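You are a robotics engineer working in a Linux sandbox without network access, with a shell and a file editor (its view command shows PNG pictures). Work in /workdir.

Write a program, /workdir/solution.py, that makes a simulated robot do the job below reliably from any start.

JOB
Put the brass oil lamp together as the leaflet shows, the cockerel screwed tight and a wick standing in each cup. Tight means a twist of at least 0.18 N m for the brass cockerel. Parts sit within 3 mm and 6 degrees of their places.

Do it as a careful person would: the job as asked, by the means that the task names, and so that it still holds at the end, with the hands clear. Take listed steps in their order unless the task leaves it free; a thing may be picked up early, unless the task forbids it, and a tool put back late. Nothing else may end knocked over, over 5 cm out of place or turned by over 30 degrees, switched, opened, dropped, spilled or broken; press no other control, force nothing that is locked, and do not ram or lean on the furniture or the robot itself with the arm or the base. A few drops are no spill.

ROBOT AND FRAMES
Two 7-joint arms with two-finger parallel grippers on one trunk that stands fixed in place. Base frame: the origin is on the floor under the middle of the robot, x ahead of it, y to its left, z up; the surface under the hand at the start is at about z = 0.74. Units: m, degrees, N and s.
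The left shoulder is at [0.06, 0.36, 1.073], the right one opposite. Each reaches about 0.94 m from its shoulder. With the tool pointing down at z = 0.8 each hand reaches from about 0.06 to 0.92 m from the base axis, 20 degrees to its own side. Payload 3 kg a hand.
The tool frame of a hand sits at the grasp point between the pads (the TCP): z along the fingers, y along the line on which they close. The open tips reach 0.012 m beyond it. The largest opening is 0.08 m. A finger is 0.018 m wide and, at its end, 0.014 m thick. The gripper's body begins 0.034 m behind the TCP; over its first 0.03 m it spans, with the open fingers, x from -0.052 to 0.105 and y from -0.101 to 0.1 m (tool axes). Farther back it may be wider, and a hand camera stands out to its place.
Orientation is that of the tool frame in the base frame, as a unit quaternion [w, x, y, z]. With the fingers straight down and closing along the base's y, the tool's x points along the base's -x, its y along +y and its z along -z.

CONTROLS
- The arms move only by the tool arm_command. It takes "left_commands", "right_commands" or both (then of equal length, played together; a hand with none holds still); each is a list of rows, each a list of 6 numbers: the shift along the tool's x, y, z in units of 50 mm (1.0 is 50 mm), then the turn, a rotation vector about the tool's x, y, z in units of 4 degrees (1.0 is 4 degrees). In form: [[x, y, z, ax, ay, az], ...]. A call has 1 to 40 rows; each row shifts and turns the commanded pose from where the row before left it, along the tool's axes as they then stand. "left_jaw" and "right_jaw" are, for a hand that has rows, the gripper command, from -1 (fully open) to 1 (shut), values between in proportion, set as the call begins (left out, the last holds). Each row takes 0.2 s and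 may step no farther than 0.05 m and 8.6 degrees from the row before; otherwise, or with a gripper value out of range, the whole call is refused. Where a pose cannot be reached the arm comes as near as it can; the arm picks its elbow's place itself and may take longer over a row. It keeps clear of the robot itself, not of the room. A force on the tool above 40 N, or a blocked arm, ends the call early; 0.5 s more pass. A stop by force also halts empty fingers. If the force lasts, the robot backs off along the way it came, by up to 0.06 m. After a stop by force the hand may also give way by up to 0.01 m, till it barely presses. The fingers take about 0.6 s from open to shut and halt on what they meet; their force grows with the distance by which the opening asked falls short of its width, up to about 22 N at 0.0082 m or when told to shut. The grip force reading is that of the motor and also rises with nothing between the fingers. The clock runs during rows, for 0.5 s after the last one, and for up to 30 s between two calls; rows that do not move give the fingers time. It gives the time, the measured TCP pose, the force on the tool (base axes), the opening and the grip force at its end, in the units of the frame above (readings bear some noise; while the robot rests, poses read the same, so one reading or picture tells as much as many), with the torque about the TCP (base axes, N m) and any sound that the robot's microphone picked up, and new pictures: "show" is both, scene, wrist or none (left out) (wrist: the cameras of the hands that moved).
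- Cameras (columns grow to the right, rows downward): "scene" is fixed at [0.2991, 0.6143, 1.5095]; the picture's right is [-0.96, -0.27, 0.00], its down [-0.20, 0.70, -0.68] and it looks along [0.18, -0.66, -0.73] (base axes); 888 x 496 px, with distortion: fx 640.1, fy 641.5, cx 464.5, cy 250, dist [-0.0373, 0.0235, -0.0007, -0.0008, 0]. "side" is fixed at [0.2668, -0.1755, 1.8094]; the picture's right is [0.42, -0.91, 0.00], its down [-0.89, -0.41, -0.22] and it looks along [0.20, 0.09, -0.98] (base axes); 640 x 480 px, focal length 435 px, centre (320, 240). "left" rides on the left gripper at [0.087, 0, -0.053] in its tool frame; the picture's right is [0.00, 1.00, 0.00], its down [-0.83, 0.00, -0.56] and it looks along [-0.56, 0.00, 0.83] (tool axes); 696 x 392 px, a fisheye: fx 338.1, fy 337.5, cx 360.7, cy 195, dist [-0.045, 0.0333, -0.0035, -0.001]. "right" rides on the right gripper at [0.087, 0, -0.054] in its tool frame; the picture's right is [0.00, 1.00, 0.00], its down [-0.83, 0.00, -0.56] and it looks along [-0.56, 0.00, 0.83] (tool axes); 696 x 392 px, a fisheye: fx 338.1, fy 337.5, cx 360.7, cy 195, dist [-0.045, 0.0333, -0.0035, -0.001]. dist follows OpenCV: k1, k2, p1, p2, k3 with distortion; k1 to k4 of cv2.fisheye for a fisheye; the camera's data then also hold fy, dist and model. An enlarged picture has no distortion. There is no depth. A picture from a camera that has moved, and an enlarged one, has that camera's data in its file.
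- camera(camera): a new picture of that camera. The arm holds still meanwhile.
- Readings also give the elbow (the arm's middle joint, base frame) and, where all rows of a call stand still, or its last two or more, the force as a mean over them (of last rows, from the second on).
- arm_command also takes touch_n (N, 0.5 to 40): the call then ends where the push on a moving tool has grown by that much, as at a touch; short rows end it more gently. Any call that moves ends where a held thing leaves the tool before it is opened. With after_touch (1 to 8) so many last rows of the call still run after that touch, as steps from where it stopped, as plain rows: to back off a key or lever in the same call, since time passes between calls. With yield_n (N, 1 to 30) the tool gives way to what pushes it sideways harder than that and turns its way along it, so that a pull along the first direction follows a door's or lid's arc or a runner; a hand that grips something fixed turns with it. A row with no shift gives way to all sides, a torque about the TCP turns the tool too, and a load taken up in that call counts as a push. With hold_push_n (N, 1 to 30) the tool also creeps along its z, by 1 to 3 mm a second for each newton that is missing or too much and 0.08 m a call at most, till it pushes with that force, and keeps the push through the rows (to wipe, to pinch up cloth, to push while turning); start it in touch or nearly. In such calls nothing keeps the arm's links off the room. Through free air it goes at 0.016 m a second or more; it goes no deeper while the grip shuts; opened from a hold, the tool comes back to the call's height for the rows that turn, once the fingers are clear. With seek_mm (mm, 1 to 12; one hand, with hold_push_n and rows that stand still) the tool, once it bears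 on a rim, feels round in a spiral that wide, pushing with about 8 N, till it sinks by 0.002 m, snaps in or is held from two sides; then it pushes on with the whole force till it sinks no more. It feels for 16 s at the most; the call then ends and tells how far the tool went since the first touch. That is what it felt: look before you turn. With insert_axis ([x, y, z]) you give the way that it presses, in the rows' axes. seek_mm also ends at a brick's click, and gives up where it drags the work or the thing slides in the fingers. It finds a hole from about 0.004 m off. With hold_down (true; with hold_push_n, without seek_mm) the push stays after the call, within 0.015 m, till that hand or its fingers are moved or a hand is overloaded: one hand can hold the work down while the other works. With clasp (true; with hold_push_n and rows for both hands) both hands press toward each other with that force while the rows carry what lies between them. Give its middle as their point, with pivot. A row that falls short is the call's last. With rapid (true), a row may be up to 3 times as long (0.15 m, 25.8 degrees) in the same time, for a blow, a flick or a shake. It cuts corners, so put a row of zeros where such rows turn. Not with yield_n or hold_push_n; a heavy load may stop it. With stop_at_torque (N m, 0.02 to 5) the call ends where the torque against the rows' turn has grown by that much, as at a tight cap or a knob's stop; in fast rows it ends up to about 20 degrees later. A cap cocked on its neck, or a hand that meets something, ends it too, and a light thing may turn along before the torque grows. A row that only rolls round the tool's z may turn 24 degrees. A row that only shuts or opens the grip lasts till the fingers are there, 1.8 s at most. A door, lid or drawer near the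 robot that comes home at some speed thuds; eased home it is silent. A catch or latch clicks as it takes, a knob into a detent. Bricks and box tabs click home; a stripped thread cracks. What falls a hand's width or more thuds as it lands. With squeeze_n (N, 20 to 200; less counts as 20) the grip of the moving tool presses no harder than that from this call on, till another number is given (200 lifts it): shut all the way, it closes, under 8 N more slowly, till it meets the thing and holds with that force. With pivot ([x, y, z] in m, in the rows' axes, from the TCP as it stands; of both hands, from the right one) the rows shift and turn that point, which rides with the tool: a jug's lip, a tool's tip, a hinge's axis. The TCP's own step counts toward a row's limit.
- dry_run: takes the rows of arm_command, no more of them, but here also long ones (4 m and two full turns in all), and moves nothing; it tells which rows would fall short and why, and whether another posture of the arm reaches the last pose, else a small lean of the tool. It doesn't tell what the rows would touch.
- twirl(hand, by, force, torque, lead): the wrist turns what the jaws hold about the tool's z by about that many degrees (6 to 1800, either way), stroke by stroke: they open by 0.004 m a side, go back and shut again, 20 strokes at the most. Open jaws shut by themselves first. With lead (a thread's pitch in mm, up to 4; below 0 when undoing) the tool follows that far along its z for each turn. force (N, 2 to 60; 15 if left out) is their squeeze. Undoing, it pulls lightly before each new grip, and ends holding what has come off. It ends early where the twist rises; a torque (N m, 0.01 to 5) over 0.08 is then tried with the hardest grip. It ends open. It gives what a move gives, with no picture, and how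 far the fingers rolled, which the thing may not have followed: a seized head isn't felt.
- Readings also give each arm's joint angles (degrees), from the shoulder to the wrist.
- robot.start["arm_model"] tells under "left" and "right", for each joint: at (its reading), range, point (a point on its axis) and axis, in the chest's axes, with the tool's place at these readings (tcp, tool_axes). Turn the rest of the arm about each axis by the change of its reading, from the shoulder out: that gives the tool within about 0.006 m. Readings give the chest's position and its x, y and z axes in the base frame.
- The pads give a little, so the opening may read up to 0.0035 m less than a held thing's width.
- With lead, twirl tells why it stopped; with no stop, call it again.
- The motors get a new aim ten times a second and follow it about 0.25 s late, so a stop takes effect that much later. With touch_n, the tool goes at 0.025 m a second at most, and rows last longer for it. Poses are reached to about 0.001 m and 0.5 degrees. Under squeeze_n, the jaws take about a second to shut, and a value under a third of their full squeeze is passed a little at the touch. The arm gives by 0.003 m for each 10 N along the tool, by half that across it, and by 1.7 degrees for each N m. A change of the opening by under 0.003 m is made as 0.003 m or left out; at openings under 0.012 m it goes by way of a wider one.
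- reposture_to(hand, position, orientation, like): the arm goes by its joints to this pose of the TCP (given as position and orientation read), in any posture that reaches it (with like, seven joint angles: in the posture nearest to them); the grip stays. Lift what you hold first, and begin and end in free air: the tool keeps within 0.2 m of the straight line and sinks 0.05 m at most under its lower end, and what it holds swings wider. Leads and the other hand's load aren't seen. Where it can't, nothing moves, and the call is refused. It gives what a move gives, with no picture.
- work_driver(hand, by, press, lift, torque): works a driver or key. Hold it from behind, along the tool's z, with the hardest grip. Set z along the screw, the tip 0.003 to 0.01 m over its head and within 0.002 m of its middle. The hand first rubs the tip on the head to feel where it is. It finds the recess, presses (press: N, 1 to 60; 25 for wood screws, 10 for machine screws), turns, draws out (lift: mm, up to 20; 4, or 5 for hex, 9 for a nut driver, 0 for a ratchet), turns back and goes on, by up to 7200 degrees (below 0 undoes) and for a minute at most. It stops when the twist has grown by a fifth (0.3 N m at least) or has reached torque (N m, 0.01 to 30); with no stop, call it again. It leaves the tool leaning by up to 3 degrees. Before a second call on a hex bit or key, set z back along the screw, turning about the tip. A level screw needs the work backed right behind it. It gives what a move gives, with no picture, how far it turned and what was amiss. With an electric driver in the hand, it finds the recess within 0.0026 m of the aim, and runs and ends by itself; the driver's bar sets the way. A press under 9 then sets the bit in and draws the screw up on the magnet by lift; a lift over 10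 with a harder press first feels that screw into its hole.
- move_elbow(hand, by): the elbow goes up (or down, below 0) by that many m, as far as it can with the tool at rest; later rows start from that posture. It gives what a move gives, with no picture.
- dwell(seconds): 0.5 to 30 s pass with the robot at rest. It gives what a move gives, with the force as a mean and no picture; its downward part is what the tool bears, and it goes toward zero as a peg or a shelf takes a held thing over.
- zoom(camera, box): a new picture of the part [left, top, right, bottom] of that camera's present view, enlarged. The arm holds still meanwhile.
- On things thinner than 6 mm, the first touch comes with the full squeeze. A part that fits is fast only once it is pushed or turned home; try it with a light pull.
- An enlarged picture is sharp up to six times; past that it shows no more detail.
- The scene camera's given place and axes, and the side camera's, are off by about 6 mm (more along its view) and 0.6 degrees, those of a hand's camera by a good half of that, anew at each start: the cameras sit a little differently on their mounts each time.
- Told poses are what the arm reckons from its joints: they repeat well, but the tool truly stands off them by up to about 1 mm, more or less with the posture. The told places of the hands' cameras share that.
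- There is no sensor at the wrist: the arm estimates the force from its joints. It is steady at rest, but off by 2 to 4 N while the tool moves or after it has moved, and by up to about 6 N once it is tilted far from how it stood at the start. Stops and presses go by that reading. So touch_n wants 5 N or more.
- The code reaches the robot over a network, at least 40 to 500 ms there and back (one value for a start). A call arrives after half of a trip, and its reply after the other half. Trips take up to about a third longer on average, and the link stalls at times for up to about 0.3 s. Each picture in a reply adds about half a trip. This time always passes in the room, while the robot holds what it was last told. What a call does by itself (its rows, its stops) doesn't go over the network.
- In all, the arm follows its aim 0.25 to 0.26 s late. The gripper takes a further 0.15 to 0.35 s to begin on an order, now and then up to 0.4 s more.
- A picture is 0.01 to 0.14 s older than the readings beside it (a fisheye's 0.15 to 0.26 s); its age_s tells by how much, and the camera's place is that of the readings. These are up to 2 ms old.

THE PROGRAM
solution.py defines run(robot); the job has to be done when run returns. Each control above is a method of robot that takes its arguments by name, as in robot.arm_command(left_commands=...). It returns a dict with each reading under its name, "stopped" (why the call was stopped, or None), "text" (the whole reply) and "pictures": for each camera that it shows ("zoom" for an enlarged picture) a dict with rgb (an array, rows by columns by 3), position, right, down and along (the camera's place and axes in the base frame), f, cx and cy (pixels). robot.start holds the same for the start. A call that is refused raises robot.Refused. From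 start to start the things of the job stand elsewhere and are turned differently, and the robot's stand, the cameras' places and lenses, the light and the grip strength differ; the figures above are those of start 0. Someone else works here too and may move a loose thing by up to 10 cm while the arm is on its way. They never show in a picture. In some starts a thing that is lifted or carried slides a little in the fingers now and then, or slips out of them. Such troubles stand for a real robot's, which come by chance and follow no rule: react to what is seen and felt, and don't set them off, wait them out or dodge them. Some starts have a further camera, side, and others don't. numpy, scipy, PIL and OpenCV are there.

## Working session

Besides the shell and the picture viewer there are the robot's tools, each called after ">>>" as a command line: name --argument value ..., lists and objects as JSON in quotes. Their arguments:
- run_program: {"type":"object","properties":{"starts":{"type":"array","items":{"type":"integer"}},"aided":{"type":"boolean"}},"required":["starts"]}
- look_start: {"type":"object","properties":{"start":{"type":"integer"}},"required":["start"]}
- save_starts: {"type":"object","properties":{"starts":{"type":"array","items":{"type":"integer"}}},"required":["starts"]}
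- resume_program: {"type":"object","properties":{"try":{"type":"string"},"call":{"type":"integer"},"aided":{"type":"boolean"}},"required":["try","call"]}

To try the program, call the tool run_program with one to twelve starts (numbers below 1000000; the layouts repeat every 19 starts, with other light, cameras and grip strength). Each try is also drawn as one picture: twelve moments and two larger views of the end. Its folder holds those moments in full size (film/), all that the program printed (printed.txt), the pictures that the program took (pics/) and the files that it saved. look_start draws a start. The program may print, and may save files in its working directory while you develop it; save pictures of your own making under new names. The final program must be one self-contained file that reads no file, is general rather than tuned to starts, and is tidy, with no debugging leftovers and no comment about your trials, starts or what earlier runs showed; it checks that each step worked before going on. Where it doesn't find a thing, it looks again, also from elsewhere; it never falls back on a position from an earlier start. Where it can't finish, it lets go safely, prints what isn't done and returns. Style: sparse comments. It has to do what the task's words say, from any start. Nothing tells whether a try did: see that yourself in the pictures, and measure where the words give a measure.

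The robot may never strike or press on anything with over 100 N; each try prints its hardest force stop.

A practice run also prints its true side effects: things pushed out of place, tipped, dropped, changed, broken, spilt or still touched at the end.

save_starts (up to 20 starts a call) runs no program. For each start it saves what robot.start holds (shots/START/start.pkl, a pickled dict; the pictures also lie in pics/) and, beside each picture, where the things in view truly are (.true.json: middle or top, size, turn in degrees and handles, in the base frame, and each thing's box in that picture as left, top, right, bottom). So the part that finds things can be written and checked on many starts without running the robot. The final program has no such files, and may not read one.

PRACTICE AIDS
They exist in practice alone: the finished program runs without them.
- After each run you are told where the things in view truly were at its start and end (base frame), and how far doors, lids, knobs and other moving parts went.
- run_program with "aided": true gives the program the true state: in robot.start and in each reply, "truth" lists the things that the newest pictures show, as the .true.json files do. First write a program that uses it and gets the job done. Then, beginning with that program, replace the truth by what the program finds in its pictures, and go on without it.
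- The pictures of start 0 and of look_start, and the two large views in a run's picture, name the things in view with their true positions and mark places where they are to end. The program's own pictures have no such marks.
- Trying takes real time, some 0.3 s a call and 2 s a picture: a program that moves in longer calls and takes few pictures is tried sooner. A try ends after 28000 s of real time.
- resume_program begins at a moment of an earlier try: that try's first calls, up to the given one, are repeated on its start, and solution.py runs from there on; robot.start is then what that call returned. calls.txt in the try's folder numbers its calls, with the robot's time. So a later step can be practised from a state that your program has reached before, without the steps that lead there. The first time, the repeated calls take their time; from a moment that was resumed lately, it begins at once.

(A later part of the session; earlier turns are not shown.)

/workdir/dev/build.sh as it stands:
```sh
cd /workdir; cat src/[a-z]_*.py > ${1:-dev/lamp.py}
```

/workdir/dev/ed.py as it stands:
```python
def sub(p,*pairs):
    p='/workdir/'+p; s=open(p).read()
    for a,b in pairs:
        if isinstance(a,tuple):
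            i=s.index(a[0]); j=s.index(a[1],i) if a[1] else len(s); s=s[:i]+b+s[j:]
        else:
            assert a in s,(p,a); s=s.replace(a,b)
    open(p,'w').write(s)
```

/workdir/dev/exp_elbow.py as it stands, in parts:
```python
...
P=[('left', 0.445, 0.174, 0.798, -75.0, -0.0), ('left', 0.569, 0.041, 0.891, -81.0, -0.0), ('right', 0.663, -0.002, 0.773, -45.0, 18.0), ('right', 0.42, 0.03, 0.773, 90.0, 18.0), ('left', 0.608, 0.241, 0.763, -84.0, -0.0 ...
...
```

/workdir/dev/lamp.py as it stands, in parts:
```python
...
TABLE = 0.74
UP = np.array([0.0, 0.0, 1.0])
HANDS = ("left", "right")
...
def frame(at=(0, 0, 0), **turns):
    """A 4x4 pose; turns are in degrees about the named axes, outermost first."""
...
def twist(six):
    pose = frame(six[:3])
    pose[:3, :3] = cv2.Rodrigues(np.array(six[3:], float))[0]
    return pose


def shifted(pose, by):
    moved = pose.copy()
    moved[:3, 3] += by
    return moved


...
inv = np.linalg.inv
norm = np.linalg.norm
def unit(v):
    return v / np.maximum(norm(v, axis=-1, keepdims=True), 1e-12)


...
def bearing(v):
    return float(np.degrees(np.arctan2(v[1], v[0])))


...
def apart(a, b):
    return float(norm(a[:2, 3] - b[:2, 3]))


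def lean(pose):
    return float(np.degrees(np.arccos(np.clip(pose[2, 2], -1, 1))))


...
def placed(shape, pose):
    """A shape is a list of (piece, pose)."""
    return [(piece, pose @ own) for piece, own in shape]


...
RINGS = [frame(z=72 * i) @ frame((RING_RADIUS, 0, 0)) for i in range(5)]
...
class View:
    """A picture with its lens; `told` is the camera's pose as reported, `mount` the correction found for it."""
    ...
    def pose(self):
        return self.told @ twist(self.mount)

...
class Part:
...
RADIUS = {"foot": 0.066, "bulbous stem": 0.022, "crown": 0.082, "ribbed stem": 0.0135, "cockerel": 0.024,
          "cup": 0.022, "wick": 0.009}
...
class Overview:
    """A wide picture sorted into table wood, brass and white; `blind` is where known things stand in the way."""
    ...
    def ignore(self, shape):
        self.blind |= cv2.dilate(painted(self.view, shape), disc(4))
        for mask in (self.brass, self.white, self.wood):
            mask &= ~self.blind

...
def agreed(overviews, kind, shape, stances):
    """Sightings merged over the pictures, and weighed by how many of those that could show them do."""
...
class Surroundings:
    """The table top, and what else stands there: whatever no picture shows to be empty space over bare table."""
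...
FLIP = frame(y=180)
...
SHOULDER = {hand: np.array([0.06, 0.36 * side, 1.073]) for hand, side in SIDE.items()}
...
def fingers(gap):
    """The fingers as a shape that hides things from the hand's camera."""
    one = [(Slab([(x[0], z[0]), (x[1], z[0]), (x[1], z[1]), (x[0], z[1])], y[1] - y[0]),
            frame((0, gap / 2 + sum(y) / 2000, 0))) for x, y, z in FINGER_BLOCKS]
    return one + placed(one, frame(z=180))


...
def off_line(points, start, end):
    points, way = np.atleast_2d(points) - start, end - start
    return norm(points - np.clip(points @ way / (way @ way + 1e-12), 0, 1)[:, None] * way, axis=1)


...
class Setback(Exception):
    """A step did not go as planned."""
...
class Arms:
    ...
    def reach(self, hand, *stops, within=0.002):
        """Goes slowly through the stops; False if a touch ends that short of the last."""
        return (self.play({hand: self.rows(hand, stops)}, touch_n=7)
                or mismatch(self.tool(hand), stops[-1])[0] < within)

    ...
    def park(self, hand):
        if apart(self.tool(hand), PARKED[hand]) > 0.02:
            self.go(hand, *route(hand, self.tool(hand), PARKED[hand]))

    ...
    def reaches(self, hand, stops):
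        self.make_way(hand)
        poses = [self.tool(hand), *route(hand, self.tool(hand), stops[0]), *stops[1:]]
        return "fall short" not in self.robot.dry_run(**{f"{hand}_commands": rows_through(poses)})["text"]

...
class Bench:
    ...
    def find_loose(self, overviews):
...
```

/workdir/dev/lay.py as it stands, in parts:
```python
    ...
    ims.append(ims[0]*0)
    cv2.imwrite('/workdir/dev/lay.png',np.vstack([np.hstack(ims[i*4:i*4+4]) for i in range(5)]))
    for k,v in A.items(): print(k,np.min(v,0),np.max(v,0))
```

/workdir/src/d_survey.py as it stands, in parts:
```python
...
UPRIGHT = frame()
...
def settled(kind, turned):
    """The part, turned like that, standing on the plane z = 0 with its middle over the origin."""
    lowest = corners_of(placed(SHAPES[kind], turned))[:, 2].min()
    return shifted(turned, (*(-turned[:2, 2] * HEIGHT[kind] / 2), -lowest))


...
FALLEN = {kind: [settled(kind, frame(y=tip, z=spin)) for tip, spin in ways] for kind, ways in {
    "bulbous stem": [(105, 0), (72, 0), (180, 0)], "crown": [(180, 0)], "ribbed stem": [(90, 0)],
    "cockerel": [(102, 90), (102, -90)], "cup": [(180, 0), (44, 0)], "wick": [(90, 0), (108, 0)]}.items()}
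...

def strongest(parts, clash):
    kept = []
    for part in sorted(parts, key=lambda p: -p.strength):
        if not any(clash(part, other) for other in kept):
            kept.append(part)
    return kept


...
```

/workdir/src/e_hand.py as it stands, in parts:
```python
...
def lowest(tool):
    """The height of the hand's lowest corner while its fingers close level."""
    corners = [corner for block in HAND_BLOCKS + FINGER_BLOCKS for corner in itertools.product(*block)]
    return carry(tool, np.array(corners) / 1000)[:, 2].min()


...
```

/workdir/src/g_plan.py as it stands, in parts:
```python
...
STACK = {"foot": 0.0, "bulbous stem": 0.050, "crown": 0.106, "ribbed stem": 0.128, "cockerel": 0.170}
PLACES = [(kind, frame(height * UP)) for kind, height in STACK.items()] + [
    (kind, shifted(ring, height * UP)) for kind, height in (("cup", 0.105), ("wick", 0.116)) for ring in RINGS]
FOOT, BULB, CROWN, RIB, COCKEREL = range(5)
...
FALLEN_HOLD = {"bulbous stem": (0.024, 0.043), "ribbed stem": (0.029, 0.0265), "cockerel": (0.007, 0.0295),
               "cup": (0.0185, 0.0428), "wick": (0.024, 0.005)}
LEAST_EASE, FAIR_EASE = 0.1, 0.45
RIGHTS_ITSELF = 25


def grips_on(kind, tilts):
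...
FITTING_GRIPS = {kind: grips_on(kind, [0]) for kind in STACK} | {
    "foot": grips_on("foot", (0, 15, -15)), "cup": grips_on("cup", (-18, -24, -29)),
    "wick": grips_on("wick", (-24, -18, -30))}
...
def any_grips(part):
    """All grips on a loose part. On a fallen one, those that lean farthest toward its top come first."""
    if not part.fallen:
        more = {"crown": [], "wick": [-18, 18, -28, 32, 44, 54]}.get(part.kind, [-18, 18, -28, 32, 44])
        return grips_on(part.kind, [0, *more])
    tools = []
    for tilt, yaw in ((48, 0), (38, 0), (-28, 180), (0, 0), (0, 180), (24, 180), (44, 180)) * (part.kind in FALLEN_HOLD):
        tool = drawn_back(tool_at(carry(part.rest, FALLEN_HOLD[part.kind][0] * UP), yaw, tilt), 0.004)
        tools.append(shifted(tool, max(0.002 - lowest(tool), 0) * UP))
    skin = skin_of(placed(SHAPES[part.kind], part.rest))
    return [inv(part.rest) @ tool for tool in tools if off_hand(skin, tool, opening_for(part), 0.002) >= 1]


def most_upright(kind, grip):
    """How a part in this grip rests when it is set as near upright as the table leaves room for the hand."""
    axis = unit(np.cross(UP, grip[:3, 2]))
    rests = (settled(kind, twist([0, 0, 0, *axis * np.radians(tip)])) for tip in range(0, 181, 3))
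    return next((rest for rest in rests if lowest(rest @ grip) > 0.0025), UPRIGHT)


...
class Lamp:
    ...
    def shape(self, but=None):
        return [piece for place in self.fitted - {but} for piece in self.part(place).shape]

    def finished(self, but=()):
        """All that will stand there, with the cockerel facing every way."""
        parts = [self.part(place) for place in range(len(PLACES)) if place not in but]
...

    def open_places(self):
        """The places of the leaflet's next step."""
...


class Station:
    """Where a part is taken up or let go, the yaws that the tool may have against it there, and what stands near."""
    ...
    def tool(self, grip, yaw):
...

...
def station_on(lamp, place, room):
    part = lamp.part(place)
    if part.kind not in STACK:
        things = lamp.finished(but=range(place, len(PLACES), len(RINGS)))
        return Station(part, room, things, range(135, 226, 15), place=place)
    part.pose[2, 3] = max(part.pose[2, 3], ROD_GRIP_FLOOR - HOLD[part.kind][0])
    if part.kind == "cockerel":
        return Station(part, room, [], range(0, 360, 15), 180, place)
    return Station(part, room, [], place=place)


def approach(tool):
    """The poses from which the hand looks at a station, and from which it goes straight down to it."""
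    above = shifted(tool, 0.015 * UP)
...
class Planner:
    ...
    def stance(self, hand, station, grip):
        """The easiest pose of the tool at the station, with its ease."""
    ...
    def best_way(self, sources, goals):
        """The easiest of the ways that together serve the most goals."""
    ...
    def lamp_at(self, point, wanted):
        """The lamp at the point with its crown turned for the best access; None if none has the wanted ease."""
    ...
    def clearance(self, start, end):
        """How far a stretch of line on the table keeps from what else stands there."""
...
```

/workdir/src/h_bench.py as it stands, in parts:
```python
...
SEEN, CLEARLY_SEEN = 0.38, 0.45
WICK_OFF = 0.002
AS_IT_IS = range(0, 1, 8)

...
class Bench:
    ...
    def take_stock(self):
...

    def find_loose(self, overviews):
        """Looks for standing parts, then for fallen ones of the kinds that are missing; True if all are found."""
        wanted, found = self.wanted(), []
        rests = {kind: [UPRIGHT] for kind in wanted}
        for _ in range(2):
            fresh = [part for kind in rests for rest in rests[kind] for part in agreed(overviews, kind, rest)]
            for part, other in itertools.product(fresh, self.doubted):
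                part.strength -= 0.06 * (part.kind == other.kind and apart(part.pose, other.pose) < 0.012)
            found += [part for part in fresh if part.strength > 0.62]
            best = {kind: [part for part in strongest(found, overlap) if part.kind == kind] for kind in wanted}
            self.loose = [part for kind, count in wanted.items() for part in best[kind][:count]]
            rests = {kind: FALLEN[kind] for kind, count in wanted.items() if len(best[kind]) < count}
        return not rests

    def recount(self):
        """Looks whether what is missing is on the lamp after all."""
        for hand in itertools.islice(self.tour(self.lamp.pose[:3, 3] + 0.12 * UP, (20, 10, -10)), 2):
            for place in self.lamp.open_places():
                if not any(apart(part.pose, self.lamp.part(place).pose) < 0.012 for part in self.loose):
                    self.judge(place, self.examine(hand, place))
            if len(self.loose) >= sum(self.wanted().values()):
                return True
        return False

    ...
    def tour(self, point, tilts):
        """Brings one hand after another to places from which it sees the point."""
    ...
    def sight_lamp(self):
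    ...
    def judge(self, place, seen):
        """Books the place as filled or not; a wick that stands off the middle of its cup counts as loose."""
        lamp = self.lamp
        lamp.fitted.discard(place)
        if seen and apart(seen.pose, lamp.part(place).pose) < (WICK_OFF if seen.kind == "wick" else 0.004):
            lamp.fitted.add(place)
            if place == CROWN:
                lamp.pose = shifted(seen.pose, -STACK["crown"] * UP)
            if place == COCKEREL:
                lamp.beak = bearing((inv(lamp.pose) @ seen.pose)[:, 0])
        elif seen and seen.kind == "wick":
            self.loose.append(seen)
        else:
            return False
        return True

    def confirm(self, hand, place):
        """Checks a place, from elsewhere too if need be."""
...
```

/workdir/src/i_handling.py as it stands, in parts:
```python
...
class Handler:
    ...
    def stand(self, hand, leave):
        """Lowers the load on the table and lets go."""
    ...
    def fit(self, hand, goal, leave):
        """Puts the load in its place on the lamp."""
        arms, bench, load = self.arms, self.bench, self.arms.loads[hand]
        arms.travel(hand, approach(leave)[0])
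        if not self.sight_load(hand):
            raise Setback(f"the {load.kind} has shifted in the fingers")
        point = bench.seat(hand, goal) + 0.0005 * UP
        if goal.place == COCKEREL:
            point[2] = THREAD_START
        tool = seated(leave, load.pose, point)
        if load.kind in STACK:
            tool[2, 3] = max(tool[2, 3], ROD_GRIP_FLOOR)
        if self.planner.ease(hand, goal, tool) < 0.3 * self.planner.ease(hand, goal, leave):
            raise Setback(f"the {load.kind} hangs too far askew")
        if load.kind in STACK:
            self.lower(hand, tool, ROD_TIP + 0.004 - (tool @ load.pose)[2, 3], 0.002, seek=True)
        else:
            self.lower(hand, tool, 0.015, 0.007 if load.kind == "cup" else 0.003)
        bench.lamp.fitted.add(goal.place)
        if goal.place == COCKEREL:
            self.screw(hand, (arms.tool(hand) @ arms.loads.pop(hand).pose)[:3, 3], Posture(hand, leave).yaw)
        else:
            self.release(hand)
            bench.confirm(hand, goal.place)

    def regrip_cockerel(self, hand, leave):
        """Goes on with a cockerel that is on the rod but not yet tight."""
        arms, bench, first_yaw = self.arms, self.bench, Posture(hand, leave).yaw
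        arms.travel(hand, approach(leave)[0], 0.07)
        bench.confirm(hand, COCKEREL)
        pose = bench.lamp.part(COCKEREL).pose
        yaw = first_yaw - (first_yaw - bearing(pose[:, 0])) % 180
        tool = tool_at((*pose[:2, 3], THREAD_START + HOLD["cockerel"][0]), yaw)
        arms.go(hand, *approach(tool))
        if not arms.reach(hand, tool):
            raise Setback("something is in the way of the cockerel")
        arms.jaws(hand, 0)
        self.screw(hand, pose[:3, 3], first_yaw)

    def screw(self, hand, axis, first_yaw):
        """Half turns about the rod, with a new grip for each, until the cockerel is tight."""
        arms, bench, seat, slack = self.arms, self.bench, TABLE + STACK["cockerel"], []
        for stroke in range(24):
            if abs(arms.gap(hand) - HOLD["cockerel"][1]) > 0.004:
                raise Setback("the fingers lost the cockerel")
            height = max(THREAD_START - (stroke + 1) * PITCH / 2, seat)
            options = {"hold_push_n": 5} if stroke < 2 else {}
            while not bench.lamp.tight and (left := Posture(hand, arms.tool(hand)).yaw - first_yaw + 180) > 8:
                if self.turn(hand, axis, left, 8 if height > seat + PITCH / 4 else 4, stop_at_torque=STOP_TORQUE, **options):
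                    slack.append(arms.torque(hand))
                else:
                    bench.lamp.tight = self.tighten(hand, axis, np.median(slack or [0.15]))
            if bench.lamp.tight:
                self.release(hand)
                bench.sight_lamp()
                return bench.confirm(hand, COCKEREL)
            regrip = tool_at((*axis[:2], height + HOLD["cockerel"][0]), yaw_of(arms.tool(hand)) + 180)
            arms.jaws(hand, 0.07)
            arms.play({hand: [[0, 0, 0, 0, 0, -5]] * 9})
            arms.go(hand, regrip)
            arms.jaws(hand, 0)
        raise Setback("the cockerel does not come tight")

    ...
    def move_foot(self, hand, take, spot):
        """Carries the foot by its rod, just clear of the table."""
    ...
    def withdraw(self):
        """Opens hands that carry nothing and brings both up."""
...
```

```bash
cd /workdir; python3 - <<'E'
import sys; sys.path.insert(0,'/workdir/dev')
from ed import sub
sub('src/i_handling.py',
('''                bench.sight_lamp()
                return bench.confirm(hand, COCKEREL)
''','''                bench.confirm(hand, COCKEREL)
                return bench.sight_lamp()
'''),
('''        if goal.place == COCKEREL:
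            self.screw(''','''        if goal.place == COCKEREL:
            bench.lamp.tight = False
            self.screw('''))
sub('src/h_bench.py',
('WICK_OFF = 0.002\n','ALLOWED_OFF = {"wick": 0.002, "cockerel": 0.008}\n'),
('(WICK_OFF if seen.kind == "wick" else 0.004)','ALLOWED_OFF.get(seen.kind, 0.004)'))
E
cat > src/j_job.py <<'E'
# ---------------------------------------------------------------- the job

class Job:
    def __init__(self, robot):
        self.arms = Arms(robot)
        self.bench = Bench(self.arms)
        self.planner = self.bench.planner
        self.handler = Handler(self.arms, self.bench)
        self.sited, self.set_aside, self.tried = False, False, None

    def station(self, part, lamp_shape, without=(), yaws=None):
        others = [piece for other in self.bench.loose if other not in (part, *without) for piece in other.shape]
        return Station(part, self.planner.room, others + lamp_shape, yaws)

    def access(self, part, lamp_shape, without=()):
        return max(self.planner.access(self.station(part, lamp_shape, without), any_grips(part)))

    def goals(self, kind, lamp):
        return [station_on(lamp, place, self.planner.room) for place in range(len(PLACES))
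                if PLACES[place][0] == kind and place not in lamp.fitted]

    def free_spots(self, part, site):
        """Points of the table where the part could stand, away from the lamp's way to its site; the best come first."""
        planner, spots = self.planner, []
        here, there = self.bench.lamp.pose[:3, 3], site.pose[:3, 3]
        for spot in planner.spots(part.radius + 0.02, 0.03):
            room = min(off_line(spot, here, there)[0] - 0.11, planner.clearance(spot, spot) - 0.03,
                       *[norm(spot - p.pose[:3, 3]) - p.radius for p in self.bench.loose if p is not part])
            if room - part.radius > 0.02:
                spots.append((norm(spot[:2] - (0.45, 0)) - 2 * min(room - part.radius, 0.05), spot))
        return [spot for _, spot in sorted(spots, key=lambda pair: pair[0])]

    def resting(self, part, spot, rest=UPRIGHT, yaws=ALL_ROUND):
        return self.station(Part(part.kind, frame(spot), rest), self.bench.lamp.shape(), [part], yaws)

    def way_aside(self, part, site):
        """A way to a spot from which the part can later be fitted, with the lesser ease of the two moves."""
        if part.fallen:
            return self.way_up(part, site)
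        source, goals, grips = self.station(part, self.bench.lamp.shape()), self.goals(part.kind, site), any_grips(part)
        limit = min(max(self.planner.access(source, grips)), 0.8)
        standing_then = site.finished() if part.kind not in ("bulbous stem", "crown") else site.shape()
        best = None
        for spot in self.free_spots(part, site)[:40 * (limit > 0)]:
            later = self.station(Part(part.kind, frame(spot)), standing_then, [part], ALL_ROUND)
            onward = [way.ease if (way := self.planner.way(later, goal, FITTING_GRIPS[part.kind])) else 0 for goal in goals]
            way = max(onward) and self.planner.way(source, self.resting(part, spot), grips)
            if way:
                way.ease = min(way.ease, (max(onward) + np.mean(onward)) / 2)
                best = way if best is None or way.ease > best.ease else best
                if best.ease >= limit:
                    break
        return best

    def way_up(self, part, site):
        """A way that stands a fallen part up or turns it well over; failing that, one to where there is room for it."""
        planner, source, grips = self.planner, self.station(part, self.bench.lamp.shape()), any_grips(part)
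        turning = [grip for grip in grips
                   if lean(most_upright(part.kind, grip)) < max(RIGHTS_ITSELF, lean(part.rest) - 78)]
        spots = self.free_spots(part, site)[:25]
        for grip in turning:
            for spot in spots * (max(planner.access(source, [grip])) > 0.25):
                way = planner.way(source, self.resting(part, spot, most_upright(part.kind, grip)), [grip])
                if way and way.ease > 0.4:
                    return way
        for spot in spots * bool(turning):
            later = self.resting(part, spot, part.rest)
            yaws = [yaw for yaw in ALL_ROUND
                    if any(planner.ease(hand, later, later.tool(turning[0], yaw), 0.6) for hand in HANDS)]
            way = yaws and planner.way(source, self.resting(part, spot, part.rest, yaws), grips)
            if way:
                return way

    def within_reach(self, hand, station, tool):
        sweep = [tool @ frame(z=turn) for turn in range(60, station.sweep + 1, 60)]
        if self.arms.reaches(hand, [approach(tool)[0], tool, *sweep]):
            return True
        self.planner.barred.append((hand, tool))
        return False

    def follow(self, way):
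        """Carries a part along the way; False if the plan has to be made again first."""
        if not (self.within_reach(way.hand, way.source, way.take) and self.within_reach(way.hand, way.goal, way.leave)):
            return False
        self.tried = way.hand, way.take
        if not self.handler.take(way):
            return False
        self.tried = way.hand, way.leave
        if way.goal.place is None:
            self.handler.stand(way.hand, way.leave)
        else:
            self.handler.fit(way.hand, way.goal, way.leave)
        self.tried = None
        if way.source.part.fallen:
            self.bench.take_stock()
        return True

    def site_at(self, spot, wanted, leaving):
        """The lamp at the spot, if it can be built there and its rod leaves the parts near it within reach."""
        site = self.planner.lamp_at(spot, wanted)
        near = [p for p in self.bench.loose if p not in leaving and norm(p.pose[:3, 3] - spot) < 0.22]
        if site and all(self.access(p, site.shape(), leaving) >= min(wanted, 0.7 * self.access(p, [])) for p in near):
            return site

    def choose_site(self):
        """Leaves the foot where it is if the lamp can be built there, else clears a way and moves it."""
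        bench, planner = self.bench, self.planner
        here = bench.lamp.pose[:3, 3].copy()
        site = self.site_at(here, 0.3, [])
        if site:
            bench.lamp.pose[:3, :3], self.sited = site.pose[:3, :3], True
            return

        def in_way(spot):
            return [p for p in bench.loose if off_line(p.pose[:3, 3], here, spot)[0] < RADIUS["foot"] + p.radius + 0.012]

        spots = [spot for spot in planner.spots(0.08, 0.03)
                 if planner.clearance(spot, spot) > 0.17 and planner.clearance(here, spot) > 0.07
                 and max(norm((spot - shoulder)[:2]) for shoulder in SHOULDER.values()) < 0.74 and spot[0] > 0.4]
        for spot in sorted(spots, key=lambda s: norm(s - here) + sum(0.05 + p.radius for p in in_way(s)))[:25]:
            site = self.site_at(spot, 0.55, in_way(spot))
            grip = site and self.foot_grip(spot)
            if grip and all(self.access(p, bench.lamp.shape()) for p in in_way(spot)):
                for part in in_way(spot):
                    self.clear_away(part, site)
                self.tried = grip
                self.handler.move_foot(*grip, spot)
                bench.lamp.pose[:3, :3], self.sited = site.pose[:3, :3], True
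                return
        site = planner.lamp_at(here, LEAST_EASE)
        if site is None:
            raise Setback("there is no room to build the lamp")
        bench.lamp.pose[:3, :3], self.sited = site.pose[:3, :3], True

    def foot_grip(self, spot):
        foot = self.bench.lamp.part(FOOT)
        source, goal = self.station(foot, []), self.station(Part("foot", frame(spot)), [])
        grips = []
        for hand, grip in itertools.product(HANDS, FITTING_GRIPS["foot"]):
            ease, take = self.planner.stance(hand, source, grip)
            if ease:
                grips.append((min(ease, self.planner.ease(hand, goal, shifted(take, spot - foot.pose[:3, 3]))), hand, take))
        ease, *grip = max(grips, key=lambda entry: entry[0], default=(0,))
        return grip if ease > FAIR_EASE else None

    def clear_away(self, part, site):
        for _ in range(6):
            way = self.way_aside(part, site)
            if way is None:
                break
            if self.follow(way):
                return
        raise Setback(f"the {part.kind} cannot be moved out of the way")

    def make_room(self):
        """Moves the parts that the crown would put out of reach."""
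        lamp = self.bench.lamp
        for part in [p for p in self.bench.loose if p.kind != "crown" and apart(p.pose, lamp.pose) < 0.25]:
            later = self.access(part, lamp.finished())
            if later < FAIR_EASE and (way := self.way_aside(part, lamp)) and way.ease > 1.3 * later:
                self.clear_away(part, lamp)
        self.set_aside = True

    def fit_next(self):
        lamp = self.bench.lamp
        kind = PLACES[lamp.open_places()[0]][0]
        parts = [part for part in self.bench.loose if part.kind == kind]
        if not parts:
            raise Setback(f"no {kind} is in sight")
        sources = [self.station(part, lamp.shape()) for part in parts if not part.fallen]
        way = sources and self.planner.best_way(sources, self.goals(kind, lamp))
        for part in parts:
            if not way or way.ease < FAIR_EASE:
                detour = self.way_aside(part, lamp)
                way = detour if detour and (not way or detour.ease > 1.5 * way.ease) else way
        if not way:
            self.planner.barred.clear()
            raise Setback(f"no hand can bring the {kind} to its place")
        self.follow(way)

    def tighten(self):
        goal = station_on(self.bench.lamp, COCKEREL, self.planner.room)
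        stances = {hand: self.planner.stance(hand, goal, FITTING_GRIPS["cockerel"][0]) for hand in HANDS}
        hand = max(HANDS, key=lambda h: stances[h][0])
        if not stances[hand][0]:
            self.planner.barred.clear()
            raise Setback("no hand can turn the cockerel")
        if self.within_reach(hand, goal, stances[hand][1]):
            self.handler.regrip_cockerel(hand, stances[hand][1])

    def set_down(self, hand):
        """Stands what the hand carries on a free spot of the table."""
        load = self.arms.loads[hand]
        grip, part = inv(load.pose), Part(load.kind, frame())
        for spot in self.free_spots(part, self.bench.lamp):
            goal = self.resting(part, spot, most_upright(load.kind, grip))
            ease, leave = self.planner.stance(hand, goal, grip)
            if ease > FAIR_EASE and self.within_reach(hand, goal, leave):
                self.tried = hand, leave
                return self.handler.stand(hand, leave)
        raise Setback(f"there is no room to set the {load.kind} down")

    def inspect(self):
        """Looks the finished lamp over from above; False if a wick needs setting right."""
        bench = self.bench
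        hand = next(bench.tour(bench.lamp.pose[:3, 3] + 0.12 * UP, (32, 20)))
        for place in sorted(bench.lamp.fitted)[:-len(RINGS) - 1:-1]:
            bench.confirm(hand, place)
        return not bench.lamp.open_places()

    def advance(self):
        """Does the next thing; True once the lamp is finished and checked."""
        lamp = self.bench.lamp
        if not self.sited:
            self.choose_site()
        elif lamp.open_places() == [CROWN] and not self.set_aside:
            self.make_room()
        elif COCKEREL in lamp.fitted and not lamp.tight:
            self.tighten()
        elif lamp.open_places():
            self.fit_next()
        else:
            return self.inspect()
        return False

    def attempt(self, step):
        """The step's result, or None after a setback, from which the hands then draw back."""
        self.tried = None
        try:
            return step()
        except (Setback, self.arms.robot.Refused) as setback:
            print(f"Setback: {setback}.")
            self.planner.barred += [self.tried] * bool(self.tried)
            self.handler.withdraw()

    def empty_hands(self):
        for hand in list(self.arms.loads):
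            self.set_down(hand)

    def build(self):
        self.empty_hands()
        self.bench.take_stock()
        if CROWN not in self.bench.lamp.fitted:
            self.sited = self.set_aside = False
        return any(self.advance() for _ in range(80))

    def retire(self):
        self.empty_hands()
        for hand in HANDS:
            self.arms.park(hand)
        return True


def run(robot):
    job = Job(robot)
    done = any(job.attempt(job.build) for _ in range(14))
    any(job.attempt(job.retire) for _ in range(5))
    if not done:
        lamp = job.bench.lamp
        left = [kind for place, (kind, _) in enumerate(PLACES) if place not in lamp.fitted]
        print("Not done:", ", ".join(left + ["tightening"] * (not lamp.tight)) or "the last check")
E
python3 - <<'E'
import sys; sys.path.insert(0,'/workdir/dev')
from ed import sub
sub('src/g_plan.py',('RIGHTS_ITSELF = 25\n','RIGHTS_ITSELF = 25\nALL_ROUND = range(0, 360, 15)\n'),('Station(part, room, [], range(0, 360, 15), 180, place)','Station(part, room, [], ALL_ROUND, 180, place)'))
E
sh dev/build.sh; cat dev/tplan.py | head -40; python3 -m pyflakes dev/lamp.py; ls runs/011_start3/pics | head -24 | tr '\n' ' '; cat dev/lay.py | head -20
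```

```text
from lamp import *
import pickle,time
Wd=pickle.load(open('worlds.pkl','rb'))
for s,(F,W) in Wd.items():
    P=Planner(W);t0=time.time();foot=F[0].pose[:3,3]
    L=P.lamp_at(foot,.25);print(s,np.round(foot[:2],2),'clear %.2f'%P.clearance(foot,foot),L and round(bearing(L.pose[:,0])),round(time.time()-t0,1))
    if L:
        print('   ',[ '/'.join('%.1f'%v for v in P.hands_for(station_on(L,p,W,L.finished([q for q in range(p,15) if (q-p)%5==0])),FITTING_GRIPS).values()) for p in range(1,15)])
    L=L or Lamp(frame(foot));t0=time.time()
    out=[]
    for p in F[1:]:
        th=[x for q in F[1:] if q is not p for x in q.shape]
        a=P.hands_for(Station(p,W,th+L.shape()),ANY_GRIPS);b=P.hands_for(Station(p,W,th+(L.finished() if p.kind not in('crown','bulbous stem') else L.shape())),FITTING_GRIPS)
        out.append(f"{p.kind[:3]} {max(a.values()):.1f}:{b['left']:.1f}/{b['right']:.1f}")
    print('   ',' '.join(sorted(out)),round(time.time()-t0,1))
000_left.json 000_left.png 000_right.json 000_right.png 000_scene.json 000_scene.png 000_side.json 000_side.png 002_left.json 002_left.png 003_right.json 003_right.png 006_left.json 006_left.png 007_right.json 007_right.png 009_left.json 009_left.png 010_right.json 010_right.png 013_left.json 013_left.png 014_right.json 014_right.png import pickle,json,glob,numpy as np,cv2
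def truth(s):
    T={}
    for f in glob.glob(f'/workdir/shots/{s}/pics/*.true.json'):
        for t in json.load(open(f))['things']:
            T[(t['name'],tuple(t['centre']))]=t
    return [T[k] for k in sorted(T)]
if __name__=='__main__':
    ims=[]
    from collections import defaultdict
    A=defaultdict(list)
    for s in range(19):
        im=np.full((330,440,3),255,np.uint8)
        P=lambda x,y:(int(220-y*500),int(330-(x-0.25)*500))
        T=truth(s)
        for t in T:
            c={'oil cup':(0,160,220),'cotton wick':(120,120,120),'brass cockerel':(0,0,255),'bulbous stem':(255,0,0),'ribbed stem':(0,160,0),'lamp foot':(0,200,200),'five-armed crown':(200,0,200)}.get(t['name'],(0,0,0))
            cv2.circle(im,P(*t['centre'][:2]),int(t['size'][0]*250),c,2)
            A[t['name']].append(t['centre'])
        md=min((np.hypot(*(np.array(a['centre'])-b['centre'])[:2])-a['size'][0]/2-b['size'][0]/2,a['name'],b['name']) for a in T for b in T if a is not b)
python3.13: No module named pyflakes
```

```bash
cd /workdir; cat > dev/worlds.py <<'E'
"""worlds.py run... : builds dev/worlds/<layout>.pkl from the first survey of the runs"""
import sys,glob,json,pickle,os
sys.path.insert(0,'/workdir/dev')
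from lamp import *
CAM=frame((0.087,0,-0.053)); CAM[:3,:3]=np.array([[0,1,0],[-.83,0,-.56],[-.56,0,.83]]).T
def shots(run,first=0):
    fs=sorted((f for f in glob.glob(f'/workdir/runs/{run}/pics/*.png') if '/000_' not in f and ('left' in f or 'right' in f)),key=lambda f:int(f.split('/')[-1].split('_')[0]))[first:first+8]
    out=[]
    for f in fs:
        d=json.load(open(f[:-3]+'json'));d['rgb']=cv2.imread(f)[...,::-1].copy();v=View(d);out.append((v,placed(fingers(.08),v.told@inv(CAM))))
    return out
def stock(S,fitted=()):
    b=Bench(None); b.lamp.fitted|=set(fitted); O=[Overview(v) for v,_ in S]
    b.lamp.pose[:3,3]=max(agreed(O,'foot'),key=lambda p:p.strength).pose[:3,3]
    for o,(_,own) in zip(O,S): o.ignore(own);o.ignore(b.lamp.shape())
    ok=b.find_loose(O)
    for o,p in itertools.product(O,b.loose): o.ignore(p.shape)
    return ok,b,Surroundings(O,b.loose+[b.lamp.part(0)])
if __name__=='__main__':
    os.makedirs('/workdir/dev/worlds',exist_ok=True)
    for run in sys.argv[1:]:
        ok,b,room=stock(shots(run)); s=int(run.split('start')[1])
        print(s,ok,b.lamp.pose[:2,3].round(2),len(b.loose),min(round(p.strength,2) for p in b.loose))
        pickle.dump((b.lamp.pose,b.loose,room),open(f'/workdir/dev/worlds/{s%19}.pkl','wb'))
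E
cat > dev/mock.py <<'E'
"""mock.py layouts... [-v] [-fall kind] [-move] : the planner alone"""
import sys,pickle,time,glob
sys.path.insert(0,'/workdir/dev')
from lamp import *
class R: start={}; Refused=KeyError
def play(s,v=False,tweak=None):
    job=Job(R); b=job.bench; b.lamp.pose,b.loose,job.planner.room=pickle.load(open(f'/workdir/dev/worlds/{s}.pkl','rb'))
    out=[];H=job.handler; cur={}
    job.arms.reaches=lambda *a:True; b.take_stock=lambda:None; H.withdraw=lambda:None; job.inspect=lambda:True
    def take(w): b.loose.remove(w.source.part); cur['w']=w; return True
    def least(w): return min(job.planner.ease(w.hand,w.source,w.take),job.planner.ease(w.hand,w.goal,w.leave))
    def stand(h,leave):
        w=cur['w'];p=w.source.part;T=leave@inv(w.take)@p.pose@p.rest;l=lean(T)
        if l<26: q=Part(p.kind,frame((*T[:2,3],TABLE),z=bearing(T[:,0])))
        else: q=Part(p.kind,frame(w.goal.part.pose[:3,3],z=bearing(T[:,2])),p.rest if abs(l-lean(p.rest))<5 else (UPRIGHT if p.kind=='cup' else FALLEN[p.kind][0]))
        b.loose.append(q); out.append(f"[{p.kind[:3]}{h[0]}{least(w):.1f}{' %.0f>%.0f'%(lean(p.rest),l) if p.fallen else ''}]")
    def fit(h,goal,leave):
        w=cur['w']; b.lamp.fitted.add(goal.place); b.lamp.tight=True; out.append(f"{w.source.part.kind[:2]}{h[0]}{least(w):.1f}"[:7].replace('0.','.').replace('1.0',''))
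        if tweak: tweak(job)
    def move_foot(h,take,spot): out.append(f"<foot {b.lamp.pose[:2,3].round(2)}>{spot[:2].round(2)}>"); b.lamp.pose[:3,3]=spot
    H.take,H.stand,H.fit,H.move_foot=take,stand,fit,move_foot
    if tweak: tweak(job)
    t=time.time(); done=False
    try: done=any(job.advance() for _ in range(80))
    except Setback as e: out.append(f'SETBACK {e} '+' '.join(f'{p.kind[:3]}{p.pose[:2,3].round(2)}' for p in b.loose[:4]))
    return done,f"{s} {'ok' if done else 'FAIL'} {time.time()-t:.0f}s @{b.lamp.pose[:2,3].round(2)} "+' '.join(out)
if __name__=='__main__':
    L=[int(a) for a in sys.argv[1:] if a.isdigit()] or sorted(int(f.split('/')[-1][:-4]) for f in glob.glob('/workdir/dev/worlds/*.pkl'))
    from multiprocessing import Pool
    with Pool(2) as P:
        for d,line in P.imap(play,L): print(line,flush=True)
E
ls runs/008_start0 runs/008_start14/pics | head; export OMP_NUM_THREADS=1; python3 dev/worlds.py 010_start0 010_start2 011_start{1,3,4,5,7,9,13,15} 008_start14; time python3 dev/mock.py
```

```text
runs/008_start0:
calls.txt
data.pkl
film
film.png
pics
printed.txt
solution.py

runs/008_start14/pics:
0 True [ 0.52 -0.01] 14 0.78
2 True [0.68 0.06] 14 0.78
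1 True [0.56 0.04] 14 0.75
3 False [ 0.43 -0.03] 13 0.84
4 True [0.71 0.11] 14 0.81
5 True [0.56 0.09] 14 0.77
7 True [ 0.66 -0.01] 14 0.77
9 True [0.76 0.02] 14 0.77
13 True [ 0.62 -0.05] 14 0.73
15 True [0.6  0.15] 14 0.78
14 True [0.56 0.18] 14 0.72
0 ok 14s @[ 0.52 -0.01] bul crl ril cor cur.9 cur.9 cur.9 cul.9 cul.9 wil.4 wil.4 wir.4 wil.5 wir.4
1 ok 18s @[0.56 0.04] bul [wicr0.5] crl ril cor cur.9 cul.9 cul.9 cul.9 cur.7 wil.4 wir.4 wil.4 wir.5 [wicr0.7] wil.4
2 ok 5s @[0.68 0.06] bul crl ril col cul.9 cul.9 cur.9 cul.7 cur.5 wil.4 wir.4 wir.4 wil.4 [wicr0.3] wir.4
3 FAIL 7s @[ 0.43 -0.03] bul crl ril SETBACK no cockerel is in sight cup[ 0.62 -0.04] cup[ 0.59 -0.24] cup[0.69 0.02] cup[ 0.35 -0.17]
4 ok 6s @[0.71 0.11] bul crl ril col cul.9 cul.9 cur.9 cul.5 cur.5 wil.4 wil.4 wir.4 wil.4 wir.4
5 ok 10s @[0.56 0.09] bur.8 crl ril cor.9 cur.9 cur.9 cul.9 cul.9 cul.4 wil.4 wil.4 wir.4 wir.4 wir.4
7 FAIL 23s @[ 0.66 -0.01] bul crl ril col cul.9 cur.9 cul.9 cur.7 SETBACK no hand can bring the cup to its place cup[ 0.8  -0.03] wic[ 0.44 -0.18] wic[ 0.45 -0.13] wic[ 0.54 -0.03]
9 FAIL 13s @[0.76 0.02] SETBACK there is no room to build the lamp bul[0.67 0.15] cro[0.77 0.31] rib[0.49 0.28] coc[0.64 0.34]
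13 FAIL 29s @[ 0.62 -0.05] bul crl ril col cur.9 cul.9 cul.9 cur.9 SETBACK no hand can bring the cup to its place cup[ 0.76 -0.1 ] wic[ 0.46 -0.28] wic[ 0.43 -0.37] wic[ 0.76 -0.16]
14 ok 9s @[0.56 0.18] bur crl ril col cul.9 cul.9 cur.9 cul.9 cur.8 wir.4 wil.4 wil.4 wir.4 wir.4
15 ok 8s @[0.6  0.15] bul crl.9 [ribl0.9] ril col cul.9 cur.9 cur.9 cul.9 cur.7 wil.4 wir.4 wir.4 wir.4 [wicr0.3] wil.4
real	1m16.784s
user	2m18.375s
sys	0m2.984s
```

```bash
cd /workdir; python3 - <<'E'
import sys; sys.path.insert(0,'/workdir/dev')
from ed import sub
sub('src/g_plan.py',('lamp.finished(but=range(place, len(PLACES), len(RINGS)))','lamp.finished(but=range(len(STACK) + place % len(RINGS), len(PLACES), len(RINGS)))'))
E
sh dev/build.sh; export OMP_NUM_THREADS=1; time python3 dev/mock.py 0 1 2 7 9 13 15 14; python3 - <<'E'
import sys; sys.path.insert(0,'/workdir/dev')
from worlds import *
S=shots('011_start3'); ok,b,room=stock(S)
O=[Overview(v) for v,_ in S]
for o,(_,own) in zip(O,S): o.ignore(own);o.ignore(b.lamp.shape())
print(sorted((round(p.strength,2),tuple(p.pose[:2,3].round(2).tolist())) for p in strongest(agreed(O,'cockerel'),overlap))[::-1][:6])
E
grep -m2 find_loose runs/011_start3/log.txt | cut -c1-150
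```

```text
0 ok 14s @[ 0.52 -0.01] bul crl ril cor cur.9 cur.9 cur.9 cul.9 cul.9 wir wil wil wil.8 wir.6
1 ok 14s @[0.56 0.04] bul [wicr0.5] crl ril cor cur.9 cul.9 cul.9 cul.9 cur.7 wil wir wir wil.8 [wicr0.7] wil
2 ok 5s @[0.68 0.06] bul crl ril col cul.9 cul.9 cur.9 cul.7 cur.5 wil wil wir wir [wicr0.3] wil
7 ok 23s @[0.63 0.03] <foot [ 0.66 -0.01]>[0.63 0.03]> bul [cupr0.5] crl ril col cul.9 cur.9 cur.9 cur.7 cul.6 wil wil wir wir wir
9 ok 7s @[0.66 0.03] <foot [0.76 0.02]>[0.66 0.03]> bul crl ril col cur.9 cul.9 cur.9 cul.9 cur.7 wil wir wil wir wir.9
13 ok 36s @[ 0.66 -0.  ] <foot [ 0.62 -0.05]>[ 0.66 -0.  ]> bul [cupr0.3] crl ril col cul.9 cul.9 cur.9 cul.7 cur.7 wil wir.9 wil wir wir.5
15 ok 8s @[0.6  0.15] bul crl.9 [ribl1.0] ril col cur.9 cul.9 cul.9 cur.9 cul.9 wil wir wir wir [wicr0.3] wil
14 ok 10s @[0.56 0.18] bur [cocl1.0] crl ril col cur.9 cul.9 cul.9 cul.9 cur.9 wil wir wir wil wir
[(np.float64(0.72), (0.43, 0.16)), (np.float64(0.67), (0.49, -0.22)), (np.float64(0.65), (0.36, 0.14)), (np.float64(0.62), (0.69, 0.02)), (np.float64(0.6), (0.62, -0.03)), (np.float64(0.6), (0.55, -0.13))]
[30 54s]    find_loose -> False bul:0.93(0.488,-0.221) cro:0.84(0.621,0.171) rib:0.86(0.353,0.138) cup:0.93(0.625,-0.039) cup:0.93(0.591,-0.245) cup:0
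[49 90s]    find_loose -> True bul:0.93(0.488,-0.221) cro:0.85(0.621,0.170) rib:0.93(0.352,0.139) coc:0.75(0.431,0.161) cup:0.94(0.625,-0.038) cup:0.9
real	1m1.388s
user	1m54.082s
sys	0m2.696s
```

```bash
cd /workdir; python3 - <<'E'
import sys; sys.path.insert(0,'/workdir/dev')
from ed import sub
sub('src/h_bench.py',
(('    def find_loose(','    def recount('),
'''    def find_loose(self, overviews):
        """Looks for standing parts, then for fallen ones of the kinds that are in doubt; True if all are found."""
        wanted, found = self.wanted(), []
        rests = {kind: [UPRIGHT] for kind in wanted}
        for _ in range(2):
            fresh = [part for kind in rests for rest in rests[kind] for part in agreed(overviews, kind, rest)]
            for part, other in itertools.product(fresh, self.doubted):
                part.strength -= 0.06 * (part.kind == other.kind and apart(part.pose, other.pose) < 0.012)
            found += [part for part in fresh if part.strength > 0.62]
            self.loose = strongest(found, overlap, wanted)
            sure = [part.kind for part in self.loose if part.strength > (0.7 if part.kind == "cockerel" else 0.78)]
            rests = {kind: FALLEN[kind] for kind, count in wanted.items() if sure.count(kind) < count}
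        return len(self.loose) == sum(wanted.values())

'''))
sub('src/d_survey.py',
('''def strongest(parts, clash):
    kept = []
    for part in sorted(parts, key=lambda p: -p.strength):
        if not any(clash(part, other) for other in kept):
''','''def strongest(parts, clash, counts=None):
    kept = []
    for part in sorted(parts, key=lambda p: -p.strength):
        enough = counts and sum(other.kind == part.kind for other in kept) >= counts[part.kind]
        if not enough and not any(clash(part, other) for other in kept):
'''))
E
sh dev/build.sh; cat > dev/mockfall.py <<'E'
import sys; sys.path.insert(0,'/workdir/dev')
from mock import *
class Stop(Exception): pass
def trial(a):
    s,seed,kind=a; rng=np.random.default_rng(seed); first=[p for p,(k,_) in enumerate(PLACES) if k==kind][0]; k=first+(rng.integers(5) if kind in('cup','wick') else 0); st={}
    def tweak(job):
        b=job.bench
        if 'at' in st and len(b.lamp.fitted)>k: b.lamp.fitted=set(range(15)); return
        if len(b.lamp.fitted)==k and 'at' not in st:
            p=[q for q in b.loose if q.kind==kind][0]; p.rest=FALLEN[kind][rng.integers(len(FALLEN[kind]))]
            for _ in range(200):
                T=frame(p.pose[:3,3]+[*rng.uniform(-.05,.05,2),0],z=rng.uniform(0,360))
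                if all(apart(T,q.pose)>p.radius+q.radius for q in b.loose+[b.lamp.part(0)] if q is not p) and job.planner.clearance(T[:3,3],T[:3,3])>.03: break
            p.pose=T; st['at']=f"{kind[:4]} {T[:2,3].round(2)} h{bearing(T[:,0]):.0f} l{lean(p.rest):.0f}"
    d,line=play(s,tweak=tweak)
    import re
    return f"{st.get('at')}: {' '.join(line.split()[:3])} "+' '.join(re.findall(r'\[[a-z][^\]]*>[^\]]*\]|SETBACK [a-z ]*',line))
if __name__=='__main__':
    from multiprocessing import Pool
    L=sorted(int(f.split('/')[-1][:-4]) for f in glob.glob('/workdir/dev/worlds/*.pkl'))
    kinds=sys.argv[2:] or ['bulbous stem','ribbed stem','cockerel','cup','wick']; seed=int(sys.argv[1])
    with Pool(2) as P:
        for line in P.imap(trial,[(L[(seed*7+i*5+j)%len(L)],seed*100+i*10+j,k) for i,k in enumerate(kinds) for j in range(5)]): print(line,flush=True)
E
export OMP_NUM_THREADS=1; python3 dev/worlds.py 011_start3; python3 - <<'E'
import sys; sys.path.insert(0,'/workdir/dev')
from lamp import *
for k in FALLEN:
    for r in FALLEN[k]:
        print(k,round(lean(r)),[ (round(lean(r@g@FLIP)),round(lean(most_upright(k,g)))) for g in any_grips(Part(k,frame(),r))])
E
time python3 dev/mockfall.py 0
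```

```text
3 True [ 0.43 -0.03] 14 0.72
bulbous stem 105 [(48, 18), (38, 27), (28, 18), (0, 69), (0, 45), (24, 72), (44, 93)]
bulbous stem 72 [(48, 0), (38, 0), (28, 0), (0, 33), (0, 12), (24, 36), (44, 57)]
bulbous stem 180 [(48, 96), (38, 105), (28, 96), (0, 0), (0, 0), (24, 117), (44, 99)]
crown 180 []
ribbed stem 90 [(48, 3), (38, 12), (28, 0), (0, 51), (0, 24), (24, 51), (44, 81)]
cockerel 102 [(48, 30), (38, 33), (28, 36), (0, 69), (0, 51), (24, 75), (44, 96)]
cockerel 102 [(48, 30), (38, 33), (28, 36), (0, 69), (0, 51), (24, 75), (44, 96)]
cup 180 [(48, 96), (38, 105), (28, 96), (0, 0), (0, 0), (24, 117), (44, 99)]
cup 44 [(48, 0), (38, 0), (28, 0), (0, 9), (0, 0), (24, 15), (44, 33)]
wick 90 [(48, 3), (38, 15), (28, 3), (0, 54), (0, 33), (24, 57), (44, 81)]
wick 108 [(48, 21), (38, 33), (28, 21), (0, 72), (0, 51), (24, 78), (44, 102)]
bulb [0.42 0.08] h-142 l180: 0 ok 7s [bull1.0 180>96] [bull0.3 105>105] [bull1.0 105>18]
bulb [0.49 0.14] h-18 l72: 1 ok 6s [bulr1.0 72>12]multiprocessing.pool.RemoteTraceback: 
"""
Traceback (most recent call last):
  File "/workdir/dev/mockfall.py", line 15, in trial
    d,line=play(s,tweak=tweak)
           ~~~~^^^^^^^^^^^^^^^
  File "/workdir/dev/mock.py", line 24, in play
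    try: done=any(job.advance() for _ in range(80))
              ~~~^^^^^^^^^^^^^^^^^^^^^^^^^^^^^^^^^^
  File "/workdir/dev/mock.py", line 24, in <genexpr>
    try: done=any(job.advance() for _ in range(80))
                  ~~~~~~~~~~~^^
  File "/workdir/dev/lamp.py", line 1734, in advance
    self.fit_next()
    ~~~~~~~~~~~~~^^
  File "/workdir/dev/lamp.py", line 1687, in fit_next
    detour = self.way_aside(part, lamp)
  File "/workdir/dev/lamp.py", line 1552, in way_aside
    return self.way_up(part, site)
           ~~~~~~~~~~~^^^^^^^^^^^^
  File "/workdir/dev/lamp.py", line 1575, in way_up
    for spot in spots * (max(planner.access(source, [grip])) > 0.25):
                ~~~~~~^~~~~~~~~~~~~~~~~~~~~~~~~~~~~~~~~~~~~~~~~~~~~~
TypeError: can't multiply sequence by non-int of type 'numpy.bool'
"""

The above exception was the direct cause of the following exception:

Traceback (most recent call last):
  File "/workdir/dev/mockfall.py", line 23, in <module>
    for line in P.imap(trial,[(L[(seed*7+i*5+j)%len(L)],seed*100+i*10+j,k) for i,k in enumerate(kinds) for j in range(5)]): print(line,flush=True)
                ~~~~~~^^^^^^^^^^^^^^^^^^^^^^^^^^^^^^^^^^^^^^^^^^^^^^^^^^^^^^^^^^^^^^^^^^^^^^^^^^^^^^^^^^^^^^^^^^^^^^^^^^^^
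TypeError: can't multiply sequence by non-int of type 'numpy.bool'

real	0m9.527s
user	0m16.779s
sys	0m1.581s
```

```bash
cd /workdir; python3 - <<'E'
import sys; sys.path.insert(0,'/workdir/dev')
from ed import sub
sub('src/g_plan.py',
('''    axis = unit(np.cross(UP, grip[:3, 2]))
    rests = (settled(kind, twist([0, 0, 0, *axis * np.radians(tip)])) for tip in range(0, 181, 3))
    return next((rest for rest in rests if lowest(rest @ grip) > 0.0025), UPRIGHT)
''','''    tips = sorted(np.radians(np.arange(-180, 180, 3)), key=abs)
    rests = (settled(kind, twist([0, 0, 0, *grip[:3, 1] * tip])) for tip in tips)
    return next(rest for rest in rests if lowest(rest @ grip) > 0.0025)
'''),
('''    for tilt, yaw in ((48, 0), (38, 0), (-28, 180), (0, 0), (0, 180), (24, 180), (44, 180)) * (part.kind in FALLEN_HOLD):
''','''    for tilt, yaw in FALLEN_TILTS if part.kind in FALLEN_HOLD else []:
'''),
('LEAST_EASE, FAIR_EASE = 0.1','FALLEN_TILTS = [(48, 0), (56, 0), (38, 0), (-28, 180), (0, 0), (0, 180), (24, 0), (24, 180), (44, 180)]\nLEAST_EASE, FAIR_EASE = 0.1'))
sub('src/j_job.py',
('''        for grip in turning:
            for spot in spots * (max(planner.access(source, [grip])) > 0.25):
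                way = planner.way(source, self.resting(part, spot, most_upright(part.kind, grip)), [grip])
                if way and way.ease > 0.4:
                    return way
        for spot in spots * bool(turning):
''','''        for grip, spot in itertools.product([g for g in turning if max(planner.access(source, [g])) > 0.25], spots):
            way = planner.way(source, self.resting(part, spot, most_upright(part.kind, grip)), [grip])
            if way and way.ease > 0.4:
                return way
        for spot in spots if turning else []:
'''))
E
sh dev/build.sh; export OMP_NUM_THREADS=1; python3 - <<'E'
import sys; sys.path.insert(0,'/workdir/dev')
from lamp import *
for k in ['cockerel','cup']:
    for r in FALLEN[k][:1]:
        print(k,round(lean(r)),[ (round(lean(r@g@FLIP)),round(lean(most_upright(k,g)))) for g in any_grips(Part(k,frame(),r))])
E
time python3 dev/mockfall.py 0
```

```text
cockerel 102 [(48, 30), (56, 27), (38, 33), (28, 36), (0, 69), (0, 51), (24, 45), (24, 75), (44, 96)]
cup 180 [(48, 96), (56, 87), (38, 105), (28, 96), (0, 123), (0, 123), (24, 117), (24, 117), (44, 99)]
bulb [0.42 0.08] h-142 l180: 0 ok 7s [bull1.0 180>96] [bull0.3 105>105] [bull1.0 105>18]
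bulb [0.49 0.14] h-18 l72: 1 ok 7s [bulr1.0 72>12]
bulb [0.47 0.07] h33 l180: 2 ok 3s [bull1.0 180>96] [bull1.0 105>105] [bulr1.0 105>18]
bulb [ 0.46 -0.19] h-150 l180: 3 ok 6s [bull1.0 180>96] [bull0.4 105>18]
bulb [0.48 0.43] h29 l180: 4 ok 2s [bull1.0 180>96] [bull0.8 105>18]
ribb [0.43 0.08] h-62 l90: 5 FAIL 7s SETBACK no hand can bring the ribbed stem to its place rib
ribb [ 0.5  -0.09] h-143 l90: 7 FAIL 24s SETBACK no hand can bring the ribbed stem to its place rib
ribb [0.47 0.32] h68 l90: 9 ok 5s [ribl1.0 90>3]
ribb [0.53 0.26] h-68 l90: 13 ok 36s [ribl1.0 90>12]
ribb [0.46 0.38] h-107 l90: 14 ok 7s [ribl0.3 90>3]
cock [ 0.59 -0.1 ] h-172 l102: 15 FAIL 5s SETBACK no hand can bring the cockerel to its place coc
cock [0.31 0.13] h32 l102: 0 FAIL 8s SETBACK no hand can bring the cockerel to its place coc
cock [0.31 0.19] h-125 l102: 1 FAIL 10s SETBACK no hand can bring the cockerel to its place coc
cock [0.49 0.08] h41 l102: 2 FAIL 2s SETBACK no hand can bring the cockerel to its place coc
cock [0.42 0.17] h-178 l102: 3 FAIL 7s SETBACK no hand can bring the cockerel to its place cup
cup [0.54 0.07] h-147 l180: 4 ok 4s 
cup [ 0.6  -0.22] h170 l44: 5 ok 7s 
cup [0.78 0.06] h116 l180: 7 ok 23s [cupl0.4 180>96]
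cup [0.48 0.19] h92 l180: 9 ok 6s [cupl1.0 180>96]
cup [ 0.51 -0.21] h-126 l180: 13 ok 38s 
wick [0.55 0.07] h21 l108: 14 ok 11s 
wick [ 0.91 -0.27] h-62 l108: 15 ok 11s 
wick [ 0.45 -0.08] h-109 l108: 0 ok 12s 
wick [ 0.63 -0.13] h-58 l108: 1 ok 13s 
wick [ 0.71 -0.21] h-11 l90: 2 ok 5s [wicr0.9 90>90]
real	2m14.697s
user	4m18.347s
sys	0m7.072s
```

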